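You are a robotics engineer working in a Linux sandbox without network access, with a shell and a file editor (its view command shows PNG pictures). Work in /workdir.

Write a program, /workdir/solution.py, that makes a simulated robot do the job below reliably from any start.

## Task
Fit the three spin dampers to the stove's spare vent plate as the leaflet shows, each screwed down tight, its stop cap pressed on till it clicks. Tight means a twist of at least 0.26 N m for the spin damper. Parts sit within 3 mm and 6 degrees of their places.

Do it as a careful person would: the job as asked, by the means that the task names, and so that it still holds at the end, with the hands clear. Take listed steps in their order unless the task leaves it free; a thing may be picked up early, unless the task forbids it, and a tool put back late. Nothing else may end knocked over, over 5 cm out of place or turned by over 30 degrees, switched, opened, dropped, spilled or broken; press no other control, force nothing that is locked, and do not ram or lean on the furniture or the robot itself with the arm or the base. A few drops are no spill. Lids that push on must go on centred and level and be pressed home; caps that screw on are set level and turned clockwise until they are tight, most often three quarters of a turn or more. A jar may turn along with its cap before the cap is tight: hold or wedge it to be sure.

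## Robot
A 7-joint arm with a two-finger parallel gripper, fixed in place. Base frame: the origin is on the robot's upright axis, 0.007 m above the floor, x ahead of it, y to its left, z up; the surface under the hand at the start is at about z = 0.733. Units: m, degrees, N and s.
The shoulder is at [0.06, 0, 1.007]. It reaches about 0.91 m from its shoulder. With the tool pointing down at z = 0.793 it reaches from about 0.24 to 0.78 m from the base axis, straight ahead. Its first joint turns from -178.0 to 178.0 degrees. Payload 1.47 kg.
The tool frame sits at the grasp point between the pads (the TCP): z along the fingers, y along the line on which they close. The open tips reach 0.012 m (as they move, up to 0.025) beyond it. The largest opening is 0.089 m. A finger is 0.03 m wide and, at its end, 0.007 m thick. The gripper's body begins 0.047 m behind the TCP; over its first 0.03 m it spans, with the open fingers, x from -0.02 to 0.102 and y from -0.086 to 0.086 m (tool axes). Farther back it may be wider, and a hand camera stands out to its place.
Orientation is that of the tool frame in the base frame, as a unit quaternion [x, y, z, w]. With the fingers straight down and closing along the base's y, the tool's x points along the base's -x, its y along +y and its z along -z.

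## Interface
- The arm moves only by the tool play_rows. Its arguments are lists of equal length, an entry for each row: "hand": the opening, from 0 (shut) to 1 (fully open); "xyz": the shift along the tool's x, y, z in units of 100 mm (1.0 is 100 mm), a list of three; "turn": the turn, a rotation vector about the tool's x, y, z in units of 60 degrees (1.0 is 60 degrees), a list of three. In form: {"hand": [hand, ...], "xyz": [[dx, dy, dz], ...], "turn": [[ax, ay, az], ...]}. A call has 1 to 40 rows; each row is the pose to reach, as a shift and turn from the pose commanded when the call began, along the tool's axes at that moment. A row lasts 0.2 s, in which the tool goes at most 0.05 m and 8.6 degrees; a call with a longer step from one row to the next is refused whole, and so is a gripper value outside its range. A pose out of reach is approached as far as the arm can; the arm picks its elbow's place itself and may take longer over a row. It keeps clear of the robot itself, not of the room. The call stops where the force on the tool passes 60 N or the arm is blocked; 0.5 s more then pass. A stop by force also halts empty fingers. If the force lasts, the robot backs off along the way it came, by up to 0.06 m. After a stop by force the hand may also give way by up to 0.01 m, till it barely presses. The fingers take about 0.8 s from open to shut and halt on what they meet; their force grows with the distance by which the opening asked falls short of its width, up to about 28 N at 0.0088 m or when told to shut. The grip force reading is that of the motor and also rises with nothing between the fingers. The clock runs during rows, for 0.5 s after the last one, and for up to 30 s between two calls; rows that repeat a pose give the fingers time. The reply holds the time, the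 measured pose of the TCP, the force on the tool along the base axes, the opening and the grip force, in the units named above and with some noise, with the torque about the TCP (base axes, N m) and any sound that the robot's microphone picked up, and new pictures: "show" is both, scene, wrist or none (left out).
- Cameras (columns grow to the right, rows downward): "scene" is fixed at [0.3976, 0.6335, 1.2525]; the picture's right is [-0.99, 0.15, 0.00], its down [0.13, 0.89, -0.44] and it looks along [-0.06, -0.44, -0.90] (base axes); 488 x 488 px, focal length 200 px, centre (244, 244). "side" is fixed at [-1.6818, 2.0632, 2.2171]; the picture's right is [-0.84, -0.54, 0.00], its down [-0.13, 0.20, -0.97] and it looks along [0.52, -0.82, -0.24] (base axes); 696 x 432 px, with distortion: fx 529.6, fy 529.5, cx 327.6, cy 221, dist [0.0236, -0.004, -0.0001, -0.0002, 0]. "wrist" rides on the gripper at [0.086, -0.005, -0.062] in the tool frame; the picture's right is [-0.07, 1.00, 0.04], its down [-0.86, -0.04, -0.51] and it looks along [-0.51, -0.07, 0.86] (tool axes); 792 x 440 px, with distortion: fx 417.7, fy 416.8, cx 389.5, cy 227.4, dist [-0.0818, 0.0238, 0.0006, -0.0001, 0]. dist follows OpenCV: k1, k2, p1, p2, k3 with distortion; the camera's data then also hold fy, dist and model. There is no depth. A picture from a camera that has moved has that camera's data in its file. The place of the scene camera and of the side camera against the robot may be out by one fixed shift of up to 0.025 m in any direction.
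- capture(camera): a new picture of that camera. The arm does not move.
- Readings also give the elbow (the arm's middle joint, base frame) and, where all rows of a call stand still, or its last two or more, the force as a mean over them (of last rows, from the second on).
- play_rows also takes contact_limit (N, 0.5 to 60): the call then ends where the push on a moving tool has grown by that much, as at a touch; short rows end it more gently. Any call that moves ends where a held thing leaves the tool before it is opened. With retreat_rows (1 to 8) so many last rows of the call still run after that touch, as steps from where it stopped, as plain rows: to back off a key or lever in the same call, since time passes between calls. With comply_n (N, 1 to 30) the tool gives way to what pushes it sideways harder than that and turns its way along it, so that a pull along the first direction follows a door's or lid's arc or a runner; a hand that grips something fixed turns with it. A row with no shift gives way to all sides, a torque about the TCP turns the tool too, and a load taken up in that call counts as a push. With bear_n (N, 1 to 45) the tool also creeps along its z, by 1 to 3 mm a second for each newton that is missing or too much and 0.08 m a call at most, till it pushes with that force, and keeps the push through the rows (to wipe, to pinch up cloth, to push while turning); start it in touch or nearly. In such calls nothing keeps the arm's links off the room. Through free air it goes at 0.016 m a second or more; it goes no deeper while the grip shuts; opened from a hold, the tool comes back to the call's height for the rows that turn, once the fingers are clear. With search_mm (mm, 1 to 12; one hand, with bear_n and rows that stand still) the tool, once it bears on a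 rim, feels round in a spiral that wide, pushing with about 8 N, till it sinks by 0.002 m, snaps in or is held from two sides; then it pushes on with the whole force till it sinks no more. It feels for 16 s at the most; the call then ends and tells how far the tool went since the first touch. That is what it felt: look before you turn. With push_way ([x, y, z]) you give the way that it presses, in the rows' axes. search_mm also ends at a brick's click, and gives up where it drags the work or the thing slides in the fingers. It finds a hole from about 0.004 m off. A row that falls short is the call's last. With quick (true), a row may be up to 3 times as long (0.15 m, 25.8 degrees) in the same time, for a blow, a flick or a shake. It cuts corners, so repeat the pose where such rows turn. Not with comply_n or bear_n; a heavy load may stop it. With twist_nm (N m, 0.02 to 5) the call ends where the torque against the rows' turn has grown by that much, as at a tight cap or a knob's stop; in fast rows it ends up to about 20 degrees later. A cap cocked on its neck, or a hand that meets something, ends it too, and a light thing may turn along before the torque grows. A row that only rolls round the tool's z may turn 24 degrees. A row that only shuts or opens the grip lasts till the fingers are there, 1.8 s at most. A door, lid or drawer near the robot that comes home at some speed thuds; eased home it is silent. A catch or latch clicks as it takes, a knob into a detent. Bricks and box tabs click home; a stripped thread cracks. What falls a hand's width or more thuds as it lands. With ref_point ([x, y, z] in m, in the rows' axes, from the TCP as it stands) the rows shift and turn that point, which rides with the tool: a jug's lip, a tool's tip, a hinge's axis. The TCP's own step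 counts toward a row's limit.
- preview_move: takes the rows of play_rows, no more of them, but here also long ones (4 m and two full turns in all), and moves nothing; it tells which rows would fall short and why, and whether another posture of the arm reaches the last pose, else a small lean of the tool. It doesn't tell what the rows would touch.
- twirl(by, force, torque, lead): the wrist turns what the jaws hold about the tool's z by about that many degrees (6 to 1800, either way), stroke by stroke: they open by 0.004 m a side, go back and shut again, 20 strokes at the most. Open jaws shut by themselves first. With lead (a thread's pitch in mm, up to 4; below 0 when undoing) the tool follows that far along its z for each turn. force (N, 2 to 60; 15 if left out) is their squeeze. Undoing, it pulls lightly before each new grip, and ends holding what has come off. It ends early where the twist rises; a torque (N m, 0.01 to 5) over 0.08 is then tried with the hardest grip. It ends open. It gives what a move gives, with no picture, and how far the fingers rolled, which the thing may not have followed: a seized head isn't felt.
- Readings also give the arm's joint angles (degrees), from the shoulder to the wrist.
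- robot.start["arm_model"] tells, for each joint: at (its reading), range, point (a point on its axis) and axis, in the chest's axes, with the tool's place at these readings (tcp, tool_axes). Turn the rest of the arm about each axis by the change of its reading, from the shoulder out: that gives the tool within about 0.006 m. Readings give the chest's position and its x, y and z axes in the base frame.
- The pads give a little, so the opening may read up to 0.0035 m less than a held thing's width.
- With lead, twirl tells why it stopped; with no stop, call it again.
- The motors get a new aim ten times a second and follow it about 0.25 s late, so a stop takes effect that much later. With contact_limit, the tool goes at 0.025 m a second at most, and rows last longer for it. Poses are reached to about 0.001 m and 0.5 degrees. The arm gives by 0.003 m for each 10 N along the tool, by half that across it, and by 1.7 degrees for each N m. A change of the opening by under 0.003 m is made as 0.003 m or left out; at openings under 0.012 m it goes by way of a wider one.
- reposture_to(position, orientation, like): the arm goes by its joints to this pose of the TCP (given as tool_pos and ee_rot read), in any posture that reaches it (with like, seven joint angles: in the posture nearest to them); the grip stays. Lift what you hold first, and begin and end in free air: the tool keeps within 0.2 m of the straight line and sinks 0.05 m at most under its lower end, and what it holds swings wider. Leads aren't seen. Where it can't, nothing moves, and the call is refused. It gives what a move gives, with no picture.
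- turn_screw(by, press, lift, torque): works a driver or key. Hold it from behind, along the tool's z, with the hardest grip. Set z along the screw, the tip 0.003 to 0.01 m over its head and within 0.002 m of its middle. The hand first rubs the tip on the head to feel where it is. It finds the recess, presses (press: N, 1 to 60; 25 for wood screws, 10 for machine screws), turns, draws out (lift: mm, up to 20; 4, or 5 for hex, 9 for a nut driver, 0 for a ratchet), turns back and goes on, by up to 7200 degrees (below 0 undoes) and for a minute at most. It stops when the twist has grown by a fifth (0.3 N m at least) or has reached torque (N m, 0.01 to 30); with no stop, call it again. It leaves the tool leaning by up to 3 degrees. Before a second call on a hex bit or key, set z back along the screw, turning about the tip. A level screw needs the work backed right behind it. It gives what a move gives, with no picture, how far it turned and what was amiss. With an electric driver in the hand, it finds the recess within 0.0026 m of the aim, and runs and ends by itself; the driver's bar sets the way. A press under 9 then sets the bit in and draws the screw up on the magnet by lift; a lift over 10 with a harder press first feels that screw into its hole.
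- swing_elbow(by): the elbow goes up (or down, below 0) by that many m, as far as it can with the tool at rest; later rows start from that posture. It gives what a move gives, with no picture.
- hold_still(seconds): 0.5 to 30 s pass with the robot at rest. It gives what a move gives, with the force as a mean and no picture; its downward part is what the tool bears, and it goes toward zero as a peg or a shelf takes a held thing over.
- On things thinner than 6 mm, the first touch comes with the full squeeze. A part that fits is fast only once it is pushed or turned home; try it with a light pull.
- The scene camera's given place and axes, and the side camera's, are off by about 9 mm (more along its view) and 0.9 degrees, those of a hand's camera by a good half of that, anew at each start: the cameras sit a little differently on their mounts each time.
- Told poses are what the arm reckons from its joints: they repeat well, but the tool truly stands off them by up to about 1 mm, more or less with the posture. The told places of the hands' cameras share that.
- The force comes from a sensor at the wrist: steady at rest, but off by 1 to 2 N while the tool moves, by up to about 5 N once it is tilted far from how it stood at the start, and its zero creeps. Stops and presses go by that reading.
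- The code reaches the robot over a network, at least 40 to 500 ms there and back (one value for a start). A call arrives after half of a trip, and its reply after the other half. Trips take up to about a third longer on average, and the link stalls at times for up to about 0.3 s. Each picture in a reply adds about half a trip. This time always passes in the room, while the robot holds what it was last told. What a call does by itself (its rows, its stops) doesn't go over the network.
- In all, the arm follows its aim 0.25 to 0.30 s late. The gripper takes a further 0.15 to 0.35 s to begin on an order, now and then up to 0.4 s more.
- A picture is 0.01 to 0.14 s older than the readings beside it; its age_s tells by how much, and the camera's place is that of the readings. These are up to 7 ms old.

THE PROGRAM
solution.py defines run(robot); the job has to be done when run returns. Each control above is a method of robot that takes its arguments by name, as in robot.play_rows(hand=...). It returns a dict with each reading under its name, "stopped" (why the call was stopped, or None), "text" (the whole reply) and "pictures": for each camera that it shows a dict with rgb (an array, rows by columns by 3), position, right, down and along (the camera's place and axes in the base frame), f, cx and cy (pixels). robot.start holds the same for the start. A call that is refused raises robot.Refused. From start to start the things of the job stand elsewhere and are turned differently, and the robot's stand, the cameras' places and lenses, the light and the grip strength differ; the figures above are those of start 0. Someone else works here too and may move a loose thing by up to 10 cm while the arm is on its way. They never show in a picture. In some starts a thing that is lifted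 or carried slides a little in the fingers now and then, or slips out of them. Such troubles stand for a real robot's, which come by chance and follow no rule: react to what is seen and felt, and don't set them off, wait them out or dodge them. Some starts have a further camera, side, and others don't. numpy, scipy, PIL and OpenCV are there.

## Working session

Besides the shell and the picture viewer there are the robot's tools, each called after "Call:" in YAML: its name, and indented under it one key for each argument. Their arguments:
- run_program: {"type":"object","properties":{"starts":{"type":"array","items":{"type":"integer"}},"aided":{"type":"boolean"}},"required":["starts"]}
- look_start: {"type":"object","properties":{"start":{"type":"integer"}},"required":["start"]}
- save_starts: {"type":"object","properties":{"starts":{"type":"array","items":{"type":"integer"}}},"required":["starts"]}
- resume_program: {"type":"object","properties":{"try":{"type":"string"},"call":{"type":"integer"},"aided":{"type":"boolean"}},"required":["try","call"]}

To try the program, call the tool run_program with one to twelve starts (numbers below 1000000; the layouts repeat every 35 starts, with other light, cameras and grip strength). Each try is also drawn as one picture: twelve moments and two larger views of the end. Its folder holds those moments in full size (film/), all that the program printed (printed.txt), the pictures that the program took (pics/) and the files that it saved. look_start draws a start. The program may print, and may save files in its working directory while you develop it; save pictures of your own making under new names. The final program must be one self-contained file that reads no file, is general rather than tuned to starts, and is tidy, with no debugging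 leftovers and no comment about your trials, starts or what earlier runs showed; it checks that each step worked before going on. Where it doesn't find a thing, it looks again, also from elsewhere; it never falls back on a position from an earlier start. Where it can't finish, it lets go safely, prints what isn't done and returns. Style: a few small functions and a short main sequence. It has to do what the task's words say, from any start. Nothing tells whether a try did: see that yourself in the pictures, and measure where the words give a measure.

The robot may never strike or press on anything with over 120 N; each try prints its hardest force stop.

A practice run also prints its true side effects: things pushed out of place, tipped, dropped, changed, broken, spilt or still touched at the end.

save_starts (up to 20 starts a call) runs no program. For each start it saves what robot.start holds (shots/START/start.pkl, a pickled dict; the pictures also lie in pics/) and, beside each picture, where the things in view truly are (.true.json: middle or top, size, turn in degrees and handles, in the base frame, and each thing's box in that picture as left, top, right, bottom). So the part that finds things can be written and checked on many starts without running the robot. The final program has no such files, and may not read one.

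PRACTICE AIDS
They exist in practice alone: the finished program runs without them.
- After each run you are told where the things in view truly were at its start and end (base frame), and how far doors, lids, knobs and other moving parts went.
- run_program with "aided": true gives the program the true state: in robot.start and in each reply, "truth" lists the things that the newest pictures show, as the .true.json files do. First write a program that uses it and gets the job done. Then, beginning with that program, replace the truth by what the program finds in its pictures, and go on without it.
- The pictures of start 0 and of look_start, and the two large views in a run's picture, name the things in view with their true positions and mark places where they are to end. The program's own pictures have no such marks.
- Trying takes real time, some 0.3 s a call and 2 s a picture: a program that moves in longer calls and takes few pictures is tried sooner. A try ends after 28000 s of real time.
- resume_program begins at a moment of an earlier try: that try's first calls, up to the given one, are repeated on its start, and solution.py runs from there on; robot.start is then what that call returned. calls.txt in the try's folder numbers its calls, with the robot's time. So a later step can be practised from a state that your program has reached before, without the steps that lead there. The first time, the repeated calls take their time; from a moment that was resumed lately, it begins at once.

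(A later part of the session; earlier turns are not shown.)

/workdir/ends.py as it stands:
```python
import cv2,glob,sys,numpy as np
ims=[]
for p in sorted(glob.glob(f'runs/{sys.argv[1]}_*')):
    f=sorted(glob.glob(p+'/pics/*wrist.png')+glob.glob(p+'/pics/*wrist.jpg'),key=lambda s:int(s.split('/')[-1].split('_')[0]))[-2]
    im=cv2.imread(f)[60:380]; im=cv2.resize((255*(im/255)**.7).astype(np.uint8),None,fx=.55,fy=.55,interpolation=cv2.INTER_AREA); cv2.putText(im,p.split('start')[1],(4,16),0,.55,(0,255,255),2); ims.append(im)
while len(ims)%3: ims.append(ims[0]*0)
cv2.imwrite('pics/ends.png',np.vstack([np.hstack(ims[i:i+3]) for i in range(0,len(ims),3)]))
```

Call:
run_program:
  starts: [1046,1047,1048,1049,1050,1051,1052,1053,1054,1055,1056,1057]
  aided: false

```text
start 1046: the program ran to its end; ended at 2341 s after 962 calls; force stops 0; side effects: none; picture: runs/035_start1046/film.png
truly, at the start (base frame, m): vent plate middle [0.443, 0.48, 0.783], turned -49.0 degrees; spark screen middle [0.549, 0.166, 0.748], turned -95.0 degrees; brass collar middle [0.241, 0.482, 0.747], turned -170.0 degrees; spark screen middle [0.61, 0.328, 0.748], turned -50.0 degrees; brass collar middle [0.305, 0.465, 0.747], turned -165.0 degrees; spark screen middle [0.66, 0.221, 0.748], turned 17.0 degrees; brass collar middle [0.261, 0.409, 0.736], turned -44.0 degrees; spin damper middle [0.198, 0.561, 0.758], turned -142.0 degrees; stop cap middle [0.377, 0.354, 0.751], turned 20.0 degrees; spin damper middle [0.257, 0.658, 0.758], turned -73.0 degrees; stop cap middle [0.357, 0.441, 0.751], turned -176.0 degrees; spin damper middle [0.214, 0.764, 0.758], turned 151.0 degrees; stop cap middle [0.29, 0.355, 0.739], turned -109.0 degrees; damper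 parts board middle [0.397, 0.459, 0.737], turned -46.0 degrees
truly, at the end (base frame, m): vent plate middle [0.445, 0.481, 0.783], turned -49.0 degrees; spin damper middle [0.509, 0.407, 0.789], turned -164.0 degrees; stop cap middle [0.509, 0.407, 0.823], turned 104.0 degrees; spin damper middle [0.38, 0.556, 0.789], turned 154.0 degrees; stop cap middle [0.38, 0.556, 0.823], turned 49.0 degrees; spin damper middle [0.445, 0.481, 0.789], turned 115.0 degrees; stop cap middle [0.445, 0.481, 0.823], turned -10.0 degrees; damper parts board middle [0.398, 0.459, 0.737], turned -46.0 degrees; damper leaflet middle [0.665, 0.609, 0.864], turned -47.0 degrees
Setback: the part slipped out of the fingers.
Done: damper 1 is tight at 0.47 N m and its cap has clicked on.
Done: damper 2 is tight at 0.44 N m and its cap has clicked on.
Done: damper 3 is tight at 0.42 N m and its cap has clicked on.

start 1047: the program ran to its end; ended at 1937 s after 876 calls; force stops 0; side effects: none; picture: runs/035_start1047/film.png
truly, at the start (base frame, m): vent plate middle [0.576, 0.358, 0.791], turned -51.0 degrees; spark screen middle [0.628, 0.078, 0.754], turned -41.0 degrees; brass collar middle [0.541, 0.13, 0.742], turned -56.0 degrees; spark screen middle [0.746, 0.166, 0.754], turned -36.0 degrees; brass collar middle [0.425, 0.343, 0.754], turned 39.0 degrees; spark screen middle [0.716, -0.004, 0.754], turned 111.0 degrees; brass collar middle [0.505, 0.301, 0.754], turned -119.0 degrees; spin damper middle [0.31, 0.491, 0.765], turned -8.0 degrees; stop cap middle [0.519, 0.215, 0.757], turned -128.0 degrees; spin damper middle [0.415, 0.589, 0.765], turned 142.0 degrees; stop cap middle [0.492, 0.251, 0.757], turned -45.0 degrees; spin damper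 middle [0.272, 0.616, 0.761], turned 39.0 degrees; stop cap middle [0.468, 0.215, 0.746], turned 17.0 degrees; damper parts board middle [0.556, 0.334, 0.743], turned -51.0 degrees
truly, at the end (base frame, m): vent plate middle [0.578, 0.358, 0.791], turned -52.0 degrees; spark screen middle [0.642, 0.277, 0.78], turned 65.0 degrees; spark screen middle [0.514, 0.439, 0.78], turned -30.0 degrees; spark screen middle [0.578, 0.359, 0.78], turned 59.0 degrees; spin damper middle [0.578, 0.358, 0.797], turned -141.0 degrees; stop cap middle [0.642, 0.278, 0.833], turned -78.0 degrees; spin damper middle [0.514, 0.439, 0.797], turned -132.0 degrees; stop cap middle [0.578, 0.358, 0.833], turned -90.0 degrees; spin damper middle [0.642, 0.278, 0.797], turned 0.0 degrees; stop cap middle [0.514, 0.439, 0.833], turned -64.0 degrees; damper parts board middle [0.557, 0.334, 0.743], turned -51.0 degrees; damper leaflet middle [0.754, 0.497, 0.87], turned -45.0 degrees
truly, parts that move: brown mailer left outer wall turns from 90 (shut) to 0 (open) degrees: -0 at the start, -0 to -0 on the way, -0 at the end; brown mailer left inner wall turns from 90 (shut) to 0 (open) degrees: -0 at the start, -0 to -0 on the way, -0 at the end; brown mailer front wall turns from 90 (shut) to 0 (open) degrees: 0 at the start, 0 to 0 on the way, 0 at the end; brown mailer back wall turns from 90 (shut) to 0 (open) degrees: -0 at the start, -0 to -0 on the way, -0 at the end; brown mailer left lid wing turns from 90 (shut) to 0 (open) degrees: 0 at the start, 0 to 0 on the way, 0 at the end; brown mailer lid turns from 90 (shut) to 0 (open) degrees: -0 at the start, -0 to -0 on the way, -0 at the end
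Done: damper 1 is tight at 0.62 N m and its cap has clicked on.
Done: damper 2 is tight at 0.52 N m and its cap has clicked on.
Done: damper 3 is tight at 0.51 N m and its cap has clicked on.

start 1048: the program ran to its end; ended at 2008 s after 911 calls; force stops 0; side effects: none; picture: runs/035_start1048/film.png
truly, at the start (base frame, m): vent plate middle [0.45, 0.385, 0.806], turned -51.0 degrees; spark screen middle [0.485, 0.157, 0.766], turned 107.0 degrees; spark screen middle [0.569, 0.085, 0.766], turned -175.0 degrees; brass collar middle [0.427, 0.242, 0.766], turned -24.0 degrees; spark screen middle [0.652, 0.155, 0.766], turned 34.0 degrees; spin damper middle [0.142, 0.519, 0.778], turned 118.0 degrees; stop cap middle [0.362, 0.256, 0.77], turned 91.0 degrees; spin damper middle [0.281, 0.576, 0.778], turned 119.0 degrees; spin damper middle [0.174, 0.691, 0.773], turned 69.0 degrees; damper parts board middle [0.403, 0.359, 0.755], turned -50.0 degrees
truly, at the end (base frame, m): vent plate middle [0.452, 0.385, 0.806], turned -51.0 degrees; spin damper middle [0.521, 0.3, 0.812], turned 179.0 degrees; stop cap middle [0.383, 0.471, 0.85], turned 37.0 degrees; spin damper middle [0.383, 0.471, 0.812], turned -37.0 degrees; stop cap middle [0.452, 0.385, 0.85], turned -52.0 degrees; spin damper middle [0.452, 0.385, 0.812], turned 102.0 degrees; stop cap middle [0.521, 0.3, 0.85], turned -119.0 degrees; damper parts board middle [0.404, 0.36, 0.755], turned -50.0 degrees; damper leaflet middle [0.623, 0.524, 0.882], turned -64.0 degrees
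Done: damper 1 is tight at 0.37 N m and its cap has clicked on.
Done: damper 2 is tight at 0.58 N m and its cap has clicked on.
Done: damper 3 is tight at 0.46 N m and its cap has clicked on.

start 1049: the program ran to its end; ended at 2018 s after 920 calls; force stops 0; side effects: none; picture: runs/035_start1049/film.png
truly, at the start (base frame, m): vent plate middle [0.424, 0.368, 0.794], turned -48.0 degrees; spark screen middle [0.527, 0.034, 0.752], turned 128.0 degrees; spark screen middle [0.622, 0.174, 0.754], turned -9.0 degrees; brass collar middle [0.304, 0.325, 0.753], turned -109.0 degrees; spark screen middle [0.699, 0.111, 0.754], turned -38.0 degrees; brass collar middle [0.418, 0.181, 0.753], turned 100.0 degrees; spin damper middle [0.199, 0.425, 0.766], turned -155.0 degrees; spin damper middle [0.265, 0.551, 0.766], turned 125.0 degrees; stop cap middle [0.362, 0.271, 0.757], turned 33.0 degrees; spin damper middle [0.185, 0.616, 0.766], turned -138.0 degrees; stop cap middle [0.459, 0.133, 0.757], turned -142.0 degrees; damper parts board middle [0.408, 0.337, 0.742], turned -46.0 degrees; damper leaflet middle [0.561, 0.584, 0.869], turned -47.0 degrees
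truly, at the end (base frame, m): vent plate middle [0.425, 0.369, 0.794], turned -49.0 degrees; spark screen middle [0.425, 0.37, 0.782], turned 129.0 degrees; spark screen middle [0.351, 0.453, 0.782], turned 21.0 degrees; spark screen middle [0.499, 0.284, 0.782], turned 63.0 degrees; spin damper middle [0.425, 0.369, 0.801], turned 143.0 degrees; stop cap middle [0.425, 0.369, 0.839], turned -27.0 degrees; spin damper middle [0.351, 0.454, 0.801], turned 65.0 degrees; stop cap middle [0.351, 0.454, 0.839], turned -72.0 degrees; spin damper middle [0.499, 0.285, 0.801], turned -79.0 degrees; stop cap middle [0.499, 0.285, 0.839], turned -71.0 degrees; damper parts board middle [0.409, 0.337, 0.742], turned -46.0 degrees; damper leaflet middle [0.561, 0.584, 0.869], turned -47.0 degrees
truly, parts that move: brown mailer front wall turns from 90 (shut) to 0 (open) degrees: 0 at the start, 0 to 0 on the way, 0 at the end; brown mailer left front ear turns from 90 (shut) to 0 (open) degrees: -0 at the start, -0 to -0 on the way, -0 at the end; brown mailer left outer wall turns from 90 (shut) to 0 (open) degrees: -0 at the start, -0 to -0 on the way, -0 at the end; brown mailer left inner wall turns from 90 (shut) to 0 (open) degrees: 0 at the start, 0 to 0 on the way, 0 at the end
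Done: damper 1 is tight at 0.36 N m and its cap has clicked on.
Done: damper 2 is tight at 0.48 N m and its cap has clicked on.
Done: damper 3 is tight at 0.39 N m and its cap has clicked on.

start 1050: the program ran to its end; ended at 2352 s after 925 calls; force stops 0; side effects: none; picture: runs/035_start1050/film.png
truly, at the start (base frame, m): vent plate middle [0.597, 0.336, 0.786], turned -53.0 degrees; spark screen middle [0.658, 0.098, 0.75], turned 48.0 degrees; brass collar middle [0.377, 0.345, 0.738], turned -140.0 degrees; spark screen middle [0.748, 0.178, 0.75], turned -86.0 degrees; brass collar middle [0.48, 0.248, 0.738], turned -16.0 degrees; spark screen middle [0.824, 0.104, 0.75], turned -117.0 degrees; brass collar middle [0.467, 0.295, 0.75], turned -114.0 degrees; spin damper middle [0.317, 0.408, 0.756], turned 95.0 degrees; stop cap middle [0.425, 0.352, 0.753], turned 51.0 degrees; spin damper middle [0.397, 0.608, 0.761], turned -135.0 degrees; stop cap middle [0.508, 0.279, 0.753], turned -124.0 degrees; spin damper middle [0.25, 0.576, 0.758], turned 66.0 degrees; stop cap middle [0.508, 0.195, 0.741], turned 12.0 degrees
truly, at the end (base frame, m): vent plate middle [0.599, 0.337, 0.786], turned -54.0 degrees; spark screen middle [0.659, 0.257, 0.775], turned 174.0 degrees; spark screen middle [0.54, 0.418, 0.775], turned -119.0 degrees; spark screen middle [0.6, 0.337, 0.775], turned -7.0 degrees; spin damper middle [0.659, 0.257, 0.792], turned 94.0 degrees; stop cap middle [0.54, 0.418, 0.826], turned -74.0 degrees; spin damper middle [0.54, 0.418, 0.792], turned -38.0 degrees; stop cap middle [0.659, 0.257, 0.826], turned 30.0 degrees; spin damper middle [0.599, 0.337, 0.792], turned 13.0 degrees; stop cap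 middle [0.599, 0.337, 0.826], turned 98.0 degrees; damper parts board middle [0.566, 0.332, 0.739], turned -48.0 degrees; damper leaflet middle [0.833, 0.437, 0.866], turned -45.0 degrees
truly, parts that move: brown mailer left front ear turns from 90 (shut) to 0 (open) degrees: -0 at the start, -0 to -0 on the way, -0 at the end; brown mailer front wall turns from 90 (shut) to 0 (open) degrees: 0 at the start, 0 to 0 on the way, 0 at the end; brown mailer left outer wall turns from 90 (shut) to 0 (open) degrees: -0 at the start, -0 to -0 on the way, -0 at the end; brown mailer back wall turns from 90 (shut) to 0 (open) degrees: -0 at the start, -0 to -0 on the way, -0 at the end; brown mailer left back ear turns from 90 (shut) to 0 (open) degrees: 0 at the start, 0 to 0 on the way, 0 at the end; brown mailer left inner wall turns from 90 (shut) to 0 (open) degrees: -0 at the start, -0 to -0 on the way, -0 at the end; brown mailer left lid wing turns from 90 (shut) to 0 (open) degrees: 0 at the start, 0 to 0 on the way, 0 at the end; brown mailer lid turns from 90 (shut) to 0 (open) degrees: -0 at the start, -0 to -0 on the way, -0 at the end
Done: damper 1 is tight at 0.48 N m and its cap has clicked on.
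Done: damper 2 is tight at 0.51 N m and its cap has clicked on.
Done: damper 3 is tight at 0.46 N m and its cap has clicked on.

start 1051: the program ran to its end; ended at 2317 s after 939 calls; force stops 0; side effects: none; picture: runs/035_start1051/film.png
truly, at the start (base frame, m): vent plate middle [0.484, 0.387, 0.788], turned -58.0 degrees; spark screen middle [0.583, 0.146, 0.752], turned -101.0 degrees; brass collar middle [0.31, 0.441, 0.751], turned 24.0 degrees; spark screen middle [0.657, 0.226, 0.752], turned 159.0 degrees; brass collar middle [0.423, 0.29, 0.751], turned -18.0 degrees; spark screen middle [0.701, -0.02, 0.741], turned -157.0 degrees; brass collar middle [0.446, 0.253, 0.751], turned 142.0 degrees; spin damper middle [0.174, 0.485, 0.759], turned -180.0 degrees; stop cap middle [0.373, 0.376, 0.755], turned 104.0 degrees; spin damper middle [0.345, 0.566, 0.763], turned -105.0 degrees; stop cap middle [0.284, 0.323, 0.743], turned -63.0 degrees; spin damper middle [0.277, 0.65, 0.763], turned -34.0 degrees; stop cap middle [0.487, 0.18, 0.755], turned -159.0 degrees
truly, at the end (base frame, m): vent plate middle [0.487, 0.387, 0.788], turned -58.0 degrees; spark screen middle [0.433, 0.474, 0.777], turned -102.0 degrees; spark screen middle [0.54, 0.3, 0.777], turned -97.0 degrees; spark screen middle [0.487, 0.387, 0.777], turned 171.0 degrees; spin damper middle [0.487, 0.387, 0.794], turned -18.0 degrees; stop cap middle [0.433, 0.474, 0.829], turned -5.0 degrees; spin damper middle [0.433, 0.474, 0.794], turned -7.0 degrees; stop cap middle [0.487, 0.387, 0.829], turned -72.0 degrees; spin damper middle [0.54, 0.3, 0.794], turned -148.0 degrees; stop cap middle [0.54, 0.3, 0.829], turned -53.0 degrees; damper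 parts board middle [0.467, 0.354, 0.741], turned -49.0 degrees; damper leaflet middle [0.703, 0.513, 0.868], turned -56.0 degrees
truly, parts that move: brown mailer front wall turns from 90 (shut) to 0 (open) degrees: 0 at the start, 0 to 0 on the way, 0 at the end; brown mailer left outer wall turns from 90 (shut) to 0 (open) degrees: -0 at the start, -0 to -0 on the way, -0 at the end; brown mailer right inner wall turns from 90 (shut) to 0 (open) degrees: 0 at the start, 0 to 0 on the way, 0 at the end; brown mailer right outer wall turns from 90 (shut) to 0 (open) degrees: -0 at the start, -0 to -0 on the way, -0 at the end; brown mailer left inner wall turns from 90 (shut) to 0 (open) degrees: 0 at the start, 0 to 0 on the way, 0 at the end; brown mailer left front ear turns from 90 (shut) to 0 (open) degrees: -0 at the start, -0 to -0 on the way, -0 at the end
Setback: the part slipped out of the fingers.
Done: damper 1 is tight at 0.49 N m and its cap has clicked on.
Done: damper 2 is tight at 0.45 N m and its cap has clicked on.
Done: damper 3 is tight at 0.44 N m and its cap has clicked on.

start 1052: the program ran to its end; ended at 2097 s after 908 calls; force stops 0; side effects: none; picture: runs/035_start1052/film.png
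truly, at the start (base frame, m): vent plate middle [0.516, 0.44, 0.796], turned -48.0 degrees; spark screen middle [0.626, 0.107, 0.756], turned 106.0 degrees; spark screen middle [0.673, 0.269, 0.756], turned -110.0 degrees; brass collar middle [0.35, 0.39, 0.744], turned -10.0 degrees; spark screen middle [0.746, 0.155, 0.756], turned 15.0 degrees; brass collar middle [0.438, 0.364, 0.755], turned 57.0 degrees; spin damper middle [0.207, 0.528, 0.763], turned 36.0 degrees; stop cap middle [0.394, 0.372, 0.759], turned -173.0 degrees; spin damper middle [0.366, 0.611, 0.767], turned 118.0 degrees; stop cap middle [0.462, 0.299, 0.759], turned 45.0 degrees; spin damper middle [0.271, 0.684, 0.767], turned 132.0 degrees; stop cap middle [0.409, 0.309, 0.747], turned 62.0 degrees; damper parts board middle [0.488, 0.415, 0.744], turned -48.0 degrees
truly, at the end (base frame, m): vent plate middle [0.52, 0.441, 0.796], turned -49.0 degrees; spark screen middle [0.52, 0.441, 0.783], turned 142.0 degrees; spark screen middle [0.445, 0.526, 0.783], turned -146.0 degrees; spark screen middle [0.595, 0.356, 0.783], turned 41.0 degrees; spin damper middle [0.52, 0.441, 0.803], turned -90.0 degrees; stop cap middle [0.445, 0.526, 0.842], turned 135.0 degrees; spin damper middle [0.594, 0.356, 0.803], turned -10.0 degrees; stop cap middle [0.594, 0.356, 0.842], turned -1.0 degrees; spin damper middle [0.445, 0.526, 0.803], turned -140.0 degrees; stop cap middle [0.52, 0.441, 0.842], turned 140.0 degrees; damper parts board middle [0.49, 0.416, 0.744], turned -48.0 degrees; damper leaflet middle [0.714, 0.604, 0.871], turned -51.0 degrees
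truly, parts that move: brown mailer front wall turns from 90 (shut) to 0 (open) degrees: 0 at the start, 0 to 0 on the way, 0 at the end
Setback: the spark screen has been moved.
Done: damper 1 is tight at 0.49 N m and its cap has clicked on.
Done: damper 2 is tight at 0.48 N m and its cap has clicked on.
Done: damper 3 is tight at 0.45 N m and its cap has clicked on.

start 1053: the program ran to its end; ended at 2256 s after 946 calls; force stops 0; side effects: none; picture: runs/035_start1053/film.png
truly, at the start (base frame, m): vent plate middle [0.412, 0.546, 0.785], turned -38.0 degrees; spark screen middle [0.556, 0.278, 0.749], turned -87.0 degrees; brass collar middle [0.401, 0.335, 0.737], turned -129.0 degrees; spark screen middle [0.662, 0.395, 0.749], turned -141.0 degrees; brass collar middle [0.316, 0.496, 0.749], turned -57.0 degrees; spark screen middle [0.676, 0.289, 0.749], turned -118.0 degrees; brass collar middle [0.39, 0.373, 0.749], turned 60.0 degrees; spin damper middle [0.172, 0.606, 0.76], turned 159.0 degrees; stop cap middle [0.315, 0.391, 0.741], turned 80.0 degrees; spin damper middle [0.15, 0.816, 0.757], turned 84.0 degrees; stop cap middle [0.269, 0.512, 0.752], turned -8.0 degrees; spin damper middle [0.081, 0.683, 0.76], turned 76.0 degrees; stop cap middle [0.476, 0.372, 0.752], turned -52.0 degrees; damper parts board middle [0.4, 0.507, 0.738], turned -40.0 degrees
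truly, at the end (base frame, m): vent plate middle [0.412, 0.547, 0.785], turned -38.0 degrees; spark screen middle [0.412, 0.547, 0.774], turned -82.0 degrees; spark screen middle [0.49, 0.485, 0.774], turned -2.0 degrees; spin damper middle [0.333, 0.609, 0.791], turned -157.0 degrees; stop cap middle [0.412, 0.547, 0.825], turned -116.0 degrees; spin damper middle [0.412, 0.547, 0.791], turned 105.0 degrees; stop cap middle [0.333, 0.609, 0.825], turned -41.0 degrees; spin damper middle [0.491, 0.484, 0.791], turned -114.0 degrees; stop cap middle [0.491, 0.484, 0.825], turned 119.0 degrees; damper parts board middle [0.401, 0.508, 0.738], turned -40.0 degrees; damper leaflet middle [0.644, 0.684, 0.865], turned -32.0 degrees
truly, parts that move: brown mailer left front ear turns from 90 (shut) to 0 (open) degrees: -0 at the start, -0 to -0 on the way, -0 at the end; brown mailer front wall turns from 90 (shut) to 0 (open) degrees: 0 at the start, 0 to 0 on the way, 0 at the end; brown mailer left outer wall turns from 90 (shut) to 0 (open) degrees: -0 at the start, -0 to -0 on the way, -0 at the end; brown mailer right outer wall turns from 90 (shut) to 0 (open) degrees: -0 at the start, -0 to -0 on the way, -0 at the end; brown mailer left back ear turns from 90 (shut) to 0 (open) degrees: 0 at the start, 0 to 0 on the way, 0 at the end; brown mailer back wall turns from 90 (shut) to 0 (open) degrees: -0 at the start, -0 to -0 on the way, -0 at the end; brown mailer left inner wall turns from 90 (shut) to 0 (open) degrees: -0 at the start, -0 to -0 on the way, -0 at the end; brown mailer left lid wing turns from 90 (shut) to 0 (open) degrees: 0 at the start, 0 to 0 on the way, 0 at the end
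Done: damper 1 is tight at 0.63 N m and its cap has clicked on.
Done: damper 2 is tight at 0.46 N m and its cap has clicked on.
Done: damper 3 is tight at 0.46 N m and its cap has clicked on.

start 1054: the program ran to its end; ended at 1961 s after 913 calls; force stops 0; side effects: none; picture: runs/035_start1054/film.png
truly, at the start (base frame, m): vent plate middle [0.38, 0.486, 0.8], turned -39.0 degrees; spark screen middle [0.487, 0.239, 0.761], turned 116.0 degrees; brass collar middle [0.416, 0.234, 0.749], turned -114.0 degrees; spark screen middle [0.573, 0.33, 0.761], turned 32.0 degrees; spark screen middle [0.654, 0.242, 0.761], turned 43.0 degrees; brass collar middle [0.327, 0.352, 0.76], turned -146.0 degrees; spin damper middle [0.054, 0.559, 0.772], turned 160.0 degrees; spin damper middle [0.211, 0.647, 0.772], turned -50.0 degrees; spin damper middle [0.063, 0.716, 0.768], turned 14.0 degrees; stop cap middle [0.459, 0.299, 0.764], turned 126.0 degrees
truly, at the end (base frame, m): vent plate middle [0.381, 0.488, 0.8], turned -39.0 degrees; spark screen middle [0.466, 0.419, 0.788], turned -79.0 degrees; spark screen middle [0.297, 0.558, 0.788], turned -26.0 degrees; spark screen middle [0.382, 0.489, 0.788], turned 123.0 degrees; spin damper middle [0.466, 0.419, 0.807], turned 13.0 degrees; stop cap middle [0.381, 0.488, 0.844], turned -168.0 degrees; spin damper middle [0.297, 0.557, 0.807], turned -26.0 degrees; stop cap middle [0.466, 0.419, 0.844], turned 157.0 degrees; spin damper middle [0.381, 0.488, 0.807], turned 53.0 degrees; stop cap middle [0.297, 0.557, 0.844], turned -31.0 degrees; damper parts board middle [0.356, 0.456, 0.749], turned -39.0 degrees; damper leaflet middle [0.456, 0.741, 0.876], turned -37.0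 degrees
truly, parts that move: brown mailer front wall turns from 90 (shut) to 0 (open) degrees: 0 at the start, 0 to 0 on the way, 0 at the end; brown mailer left front ear turns from 90 (shut) to 0 (open) degrees: -0 at the start, -0 to -0 on the way, -0 at the end; brown mailer right inner wall turns from 90 (shut) to 0 (open) degrees: 0 at the start, 0 to 0 on the way, 0 at the end; brown mailer right outer wall turns from 90 (shut) to 0 (open) degrees: -0 at the start, -0 to -0 on the way, -0 at the end; brown mailer right front ear turns from 90 (shut) to 0 (open) degrees: -0 at the start, -0 to -0 on the way, -0 at the end
Setback: the part slipped out of the fingers.
Done: damper 1 is tight at 0.39 N m and its cap has clicked on.
Done: damper 2 is tight at 0.52 N m and its cap has clicked on.
Done: damper 3 is tight at 0.49 N m and its cap has clicked on.

start 1055: the program ran to its end; ended at 2053 s after 916 calls; force stops 0; side effects: none; picture: runs/035_start1055/film.png
truly, at the start (base frame, m): vent plate middle [0.481, 0.458, 0.803], turned -50.0 degrees; spark screen middle [0.582, 0.15, 0.766], turned -118.0 degrees; brass collar middle [0.252, 0.431, 0.754], turned -5.0 degrees; spark screen middle [0.63, 0.283, 0.766], turned -148.0 degrees; brass collar middle [0.337, 0.367, 0.759], turned 26.0 degrees; spark screen middle [0.727, 0.231, 0.766], turned -8.0 degrees; brass collar middle [0.344, 0.404, 0.766], turned 130.0 degrees; spin damper middle [0.185, 0.507, 0.773], turned -22.0 degrees; stop cap middle [0.436, 0.305, 0.769], turned 35.0 degrees; spin damper middle [0.333, 0.606, 0.777], turned 120.0 degrees; stop cap middle [0.42, 0.282, 0.758], turned -13.0 degrees; spin damper middle [0.22, 0.693, 0.777], turned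 134.0 degrees; stop cap middle [0.502, 0.278, 0.769], turned -113.0 degrees
truly, at the end (base frame, m): vent plate middle [0.482, 0.458, 0.802], turned -51.0 degrees; spark screen middle [0.482, 0.457, 0.791], turned -166.0 degrees; spark screen middle [0.418, 0.536, 0.791], turned 162.0 degrees; spark screen middle [0.546, 0.379, 0.791], turned -14.0 degrees; spin damper middle [0.482, 0.458, 0.809], turned -35.0 degrees; stop cap middle [0.546, 0.379, 0.844], turned 111.0 degrees; spin damper middle [0.418, 0.536, 0.809], turned 64.0 degrees; stop cap middle [0.482, 0.458, 0.844], turned -88.0 degrees; spin damper middle [0.546, 0.379, 0.809], turned -74.0 degrees; stop cap middle [0.418, 0.536, 0.844], turned -159.0 degrees; damper parts board middle [0.449, 0.424, 0.755], turned -46.0 degrees; damper leaflet middle [0.62, 0.677, 0.882], turned -40.0 degrees
truly, parts that move: brown mailer left outer wall turns from 90 (shut) to 0 (open) degrees: -0 at the start, -0 to -0 on the way, -0 at the end; brown mailer front wall turns from 90 (shut) to 0 (open) degrees: 0 at the start, 0 to 0 on the way, 0 at the end; brown mailer right outer wall turns from 90 (shut) to 0 (open) degrees: -0 at the start, -0 to -0 on the way, -0 at the end; brown mailer left lid wing turns from 90 (shut) to 0 (open) degrees: 0 at the start, 0 to 0 on the way, 0 at the end; brown mailer back wall turns from 90 (shut) to 0 (open) degrees: -0 at the start, -0 to -0 on the way, -0 at the end; brown mailer left inner wall turns from 90 (shut) to 0 (open) degrees: -0 at the start, -0 to -0 on the way, -0 at the end; brown mailer lid turns from 90 (shut) to 0 (open) degrees: -0 at the start, -0 to -0 on the way, -0 at the end
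Done: damper 1 is tight at 0.80 N m and its cap has clicked on.
Done: damper 2 is tight at 0.49 N m and its cap has clicked on.
Done: damper 3 is tight at 0.54 N m and its cap has clicked on.

start 1056: the program ran to its end; ended at 2398 s after 962 calls; force stops 0; side effects: none; picture: runs/035_start1056/film.png
truly, at the start (base frame, m): vent plate middle [0.549, 0.401, 0.792], turned -60.0 degrees; spark screen middle [0.578, 0.16, 0.755], turned -42.0 degrees; brass collar middle [0.279, 0.736, 0.744], turned -144.0 degrees; spark screen middle [0.707, 0.239, 0.755], turned -134.0 degrees; brass collar middle [0.373, 0.429, 0.755], turned 28.0 degrees; spark screen middle [0.703, 0.075, 0.755], turned -153.0 degrees; brass collar middle [0.483, 0.342, 0.755], turned 41.0 degrees; spin damper middle [0.304, 0.544, 0.766], turned -140.0 degrees; stop cap middle [0.467, 0.317, 0.758], turned 143.0 degrees; spin damper middle [0.4, 0.605, 0.766], turned 116.0 degrees; stop cap middle [0.501, 0.266, 0.758], turned 87.0 degrees; spin damper middle [0.225, 0.66, 0.766], turned -35.0 degrees; stop cap middle [0.371, 0.365, 0.747], turned -152.0 degrees; damper parts board middle [0.514, 0.403, 0.744], turned -50.0 degrees
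truly, at the end (base frame, m): vent plate middle [0.55, 0.403, 0.792], turned -60.0 degrees; spark screen middle [0.601, 0.315, 0.781], turned 61.0 degrees; spark screen middle [0.499, 0.491, 0.781], turned -117.0 degrees; spark screen middle [0.55, 0.403, 0.781], turned -34.0 degrees; spin damper middle [0.55, 0.403, 0.798], turned -12.0 degrees; stop cap middle [0.55, 0.403, 0.833], turned -124.0 degrees; spin damper middle [0.601, 0.314, 0.798], turned -111.0 degrees; stop cap middle [0.499, 0.491, 0.833], turned 3.0 degrees; spin damper middle [0.499, 0.491, 0.798], turned -62.0 degrees; stop cap middle [0.601, 0.314, 0.833], turned -91.0 degrees; damper parts board middle [0.514, 0.404, 0.744], turned -50.0 degrees; damper leaflet middle [0.694, 0.649, 0.871], turned -49.0 degrees
truly, parts that move: brown mailer front wall turns from 90 (shut) to 0 (open) degrees: 0 at the start, 0 to 0 on the way, 0 at the end; brown mailer left outer wall turns from 90 (shut) to 0 (open) degrees: -0 at the start, -0 to -0 on the way, -0 at the end; brown mailer left inner wall turns from 90 (shut) to 0 (open) degrees: 0 at the start, 0 to 0 on the way, 0 at the end
Setback: the fingers did not get the spark screen.
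Setback: the part slipped out of the fingers.
Done: damper 1 is tight at 0.71 N m and its cap has clicked on.
Done: damper 2 is tight at 0.48 N m and its cap has clicked on.
Done: damper 3 is tight at 0.45 N m and its cap has clicked on.

start 1057: the program ran to its end; ended at 2213 s after 917 calls; force stops 0; side effects: none; picture: runs/035_start1057/film.png
truly, at the start (base frame, m): vent plate middle [0.597, 0.414, 0.806], turned -50.0 degrees; spark screen middle [0.713, 0.108, 0.765], turned 98.0 degrees; brass collar middle [0.368, 0.383, 0.753], turned 161.0 degrees; spark screen middle [0.656, 0.18, 0.765], turned 105.0 degrees; brass collar middle [0.49, 0.332, 0.765], turned -61.0 degrees; spark screen middle [0.817, 0.146, 0.765], turned -99.0 degrees; brass collar middle [0.52, 0.315, 0.765], turned -135.0 degrees; spin damper middle [0.317, 0.495, 0.777], turned -128.0 degrees; stop cap middle [0.451, 0.338, 0.757], turned 108.0 degrees; spin damper middle [0.452, 0.594, 0.777], turned 141.0 degrees; stop cap middle [0.5, 0.36, 0.769], turned -129.0 degrees; spin damper middle [0.342, 0.655, 0.777], turned 25.0 degrees; stop cap middle [0.59, 0.258, 0.769], turned 115.0 degrees
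truly, at the end (base frame, m): vent plate middle [0.598, 0.414, 0.806], turned -51.0 degrees; spin damper middle [0.598, 0.414, 0.812], turned -3.0 degrees; stop cap middle [0.598, 0.414, 0.851], turned 175.0 degrees; spin damper middle [0.669, 0.327, 0.812], turned 168.0 degrees; stop cap middle [0.526, 0.501, 0.851], turned 140.0 degrees; spin damper middle [0.526, 0.501, 0.812], turned 37.0 degrees; stop cap middle [0.669, 0.327, 0.851], turned -126.0 degrees; damper parts board middle [0.563, 0.396, 0.754], turned -45.0 degrees; damper leaflet middle [0.679, 0.652, 0.88], turned -40.0 degrees
Done: damper 1 is tight at 0.56 N m and its cap has clicked on.
Done: damper 2 is tight at 0.59 N m and its cap has clicked on.
Done: damper 3 is tight at 0.41 N m and its cap has clicked on.
```

```bash
cd /workdir && cmp solution.py final_035.py && echo same; python ends.py 035
```

```text
same
```

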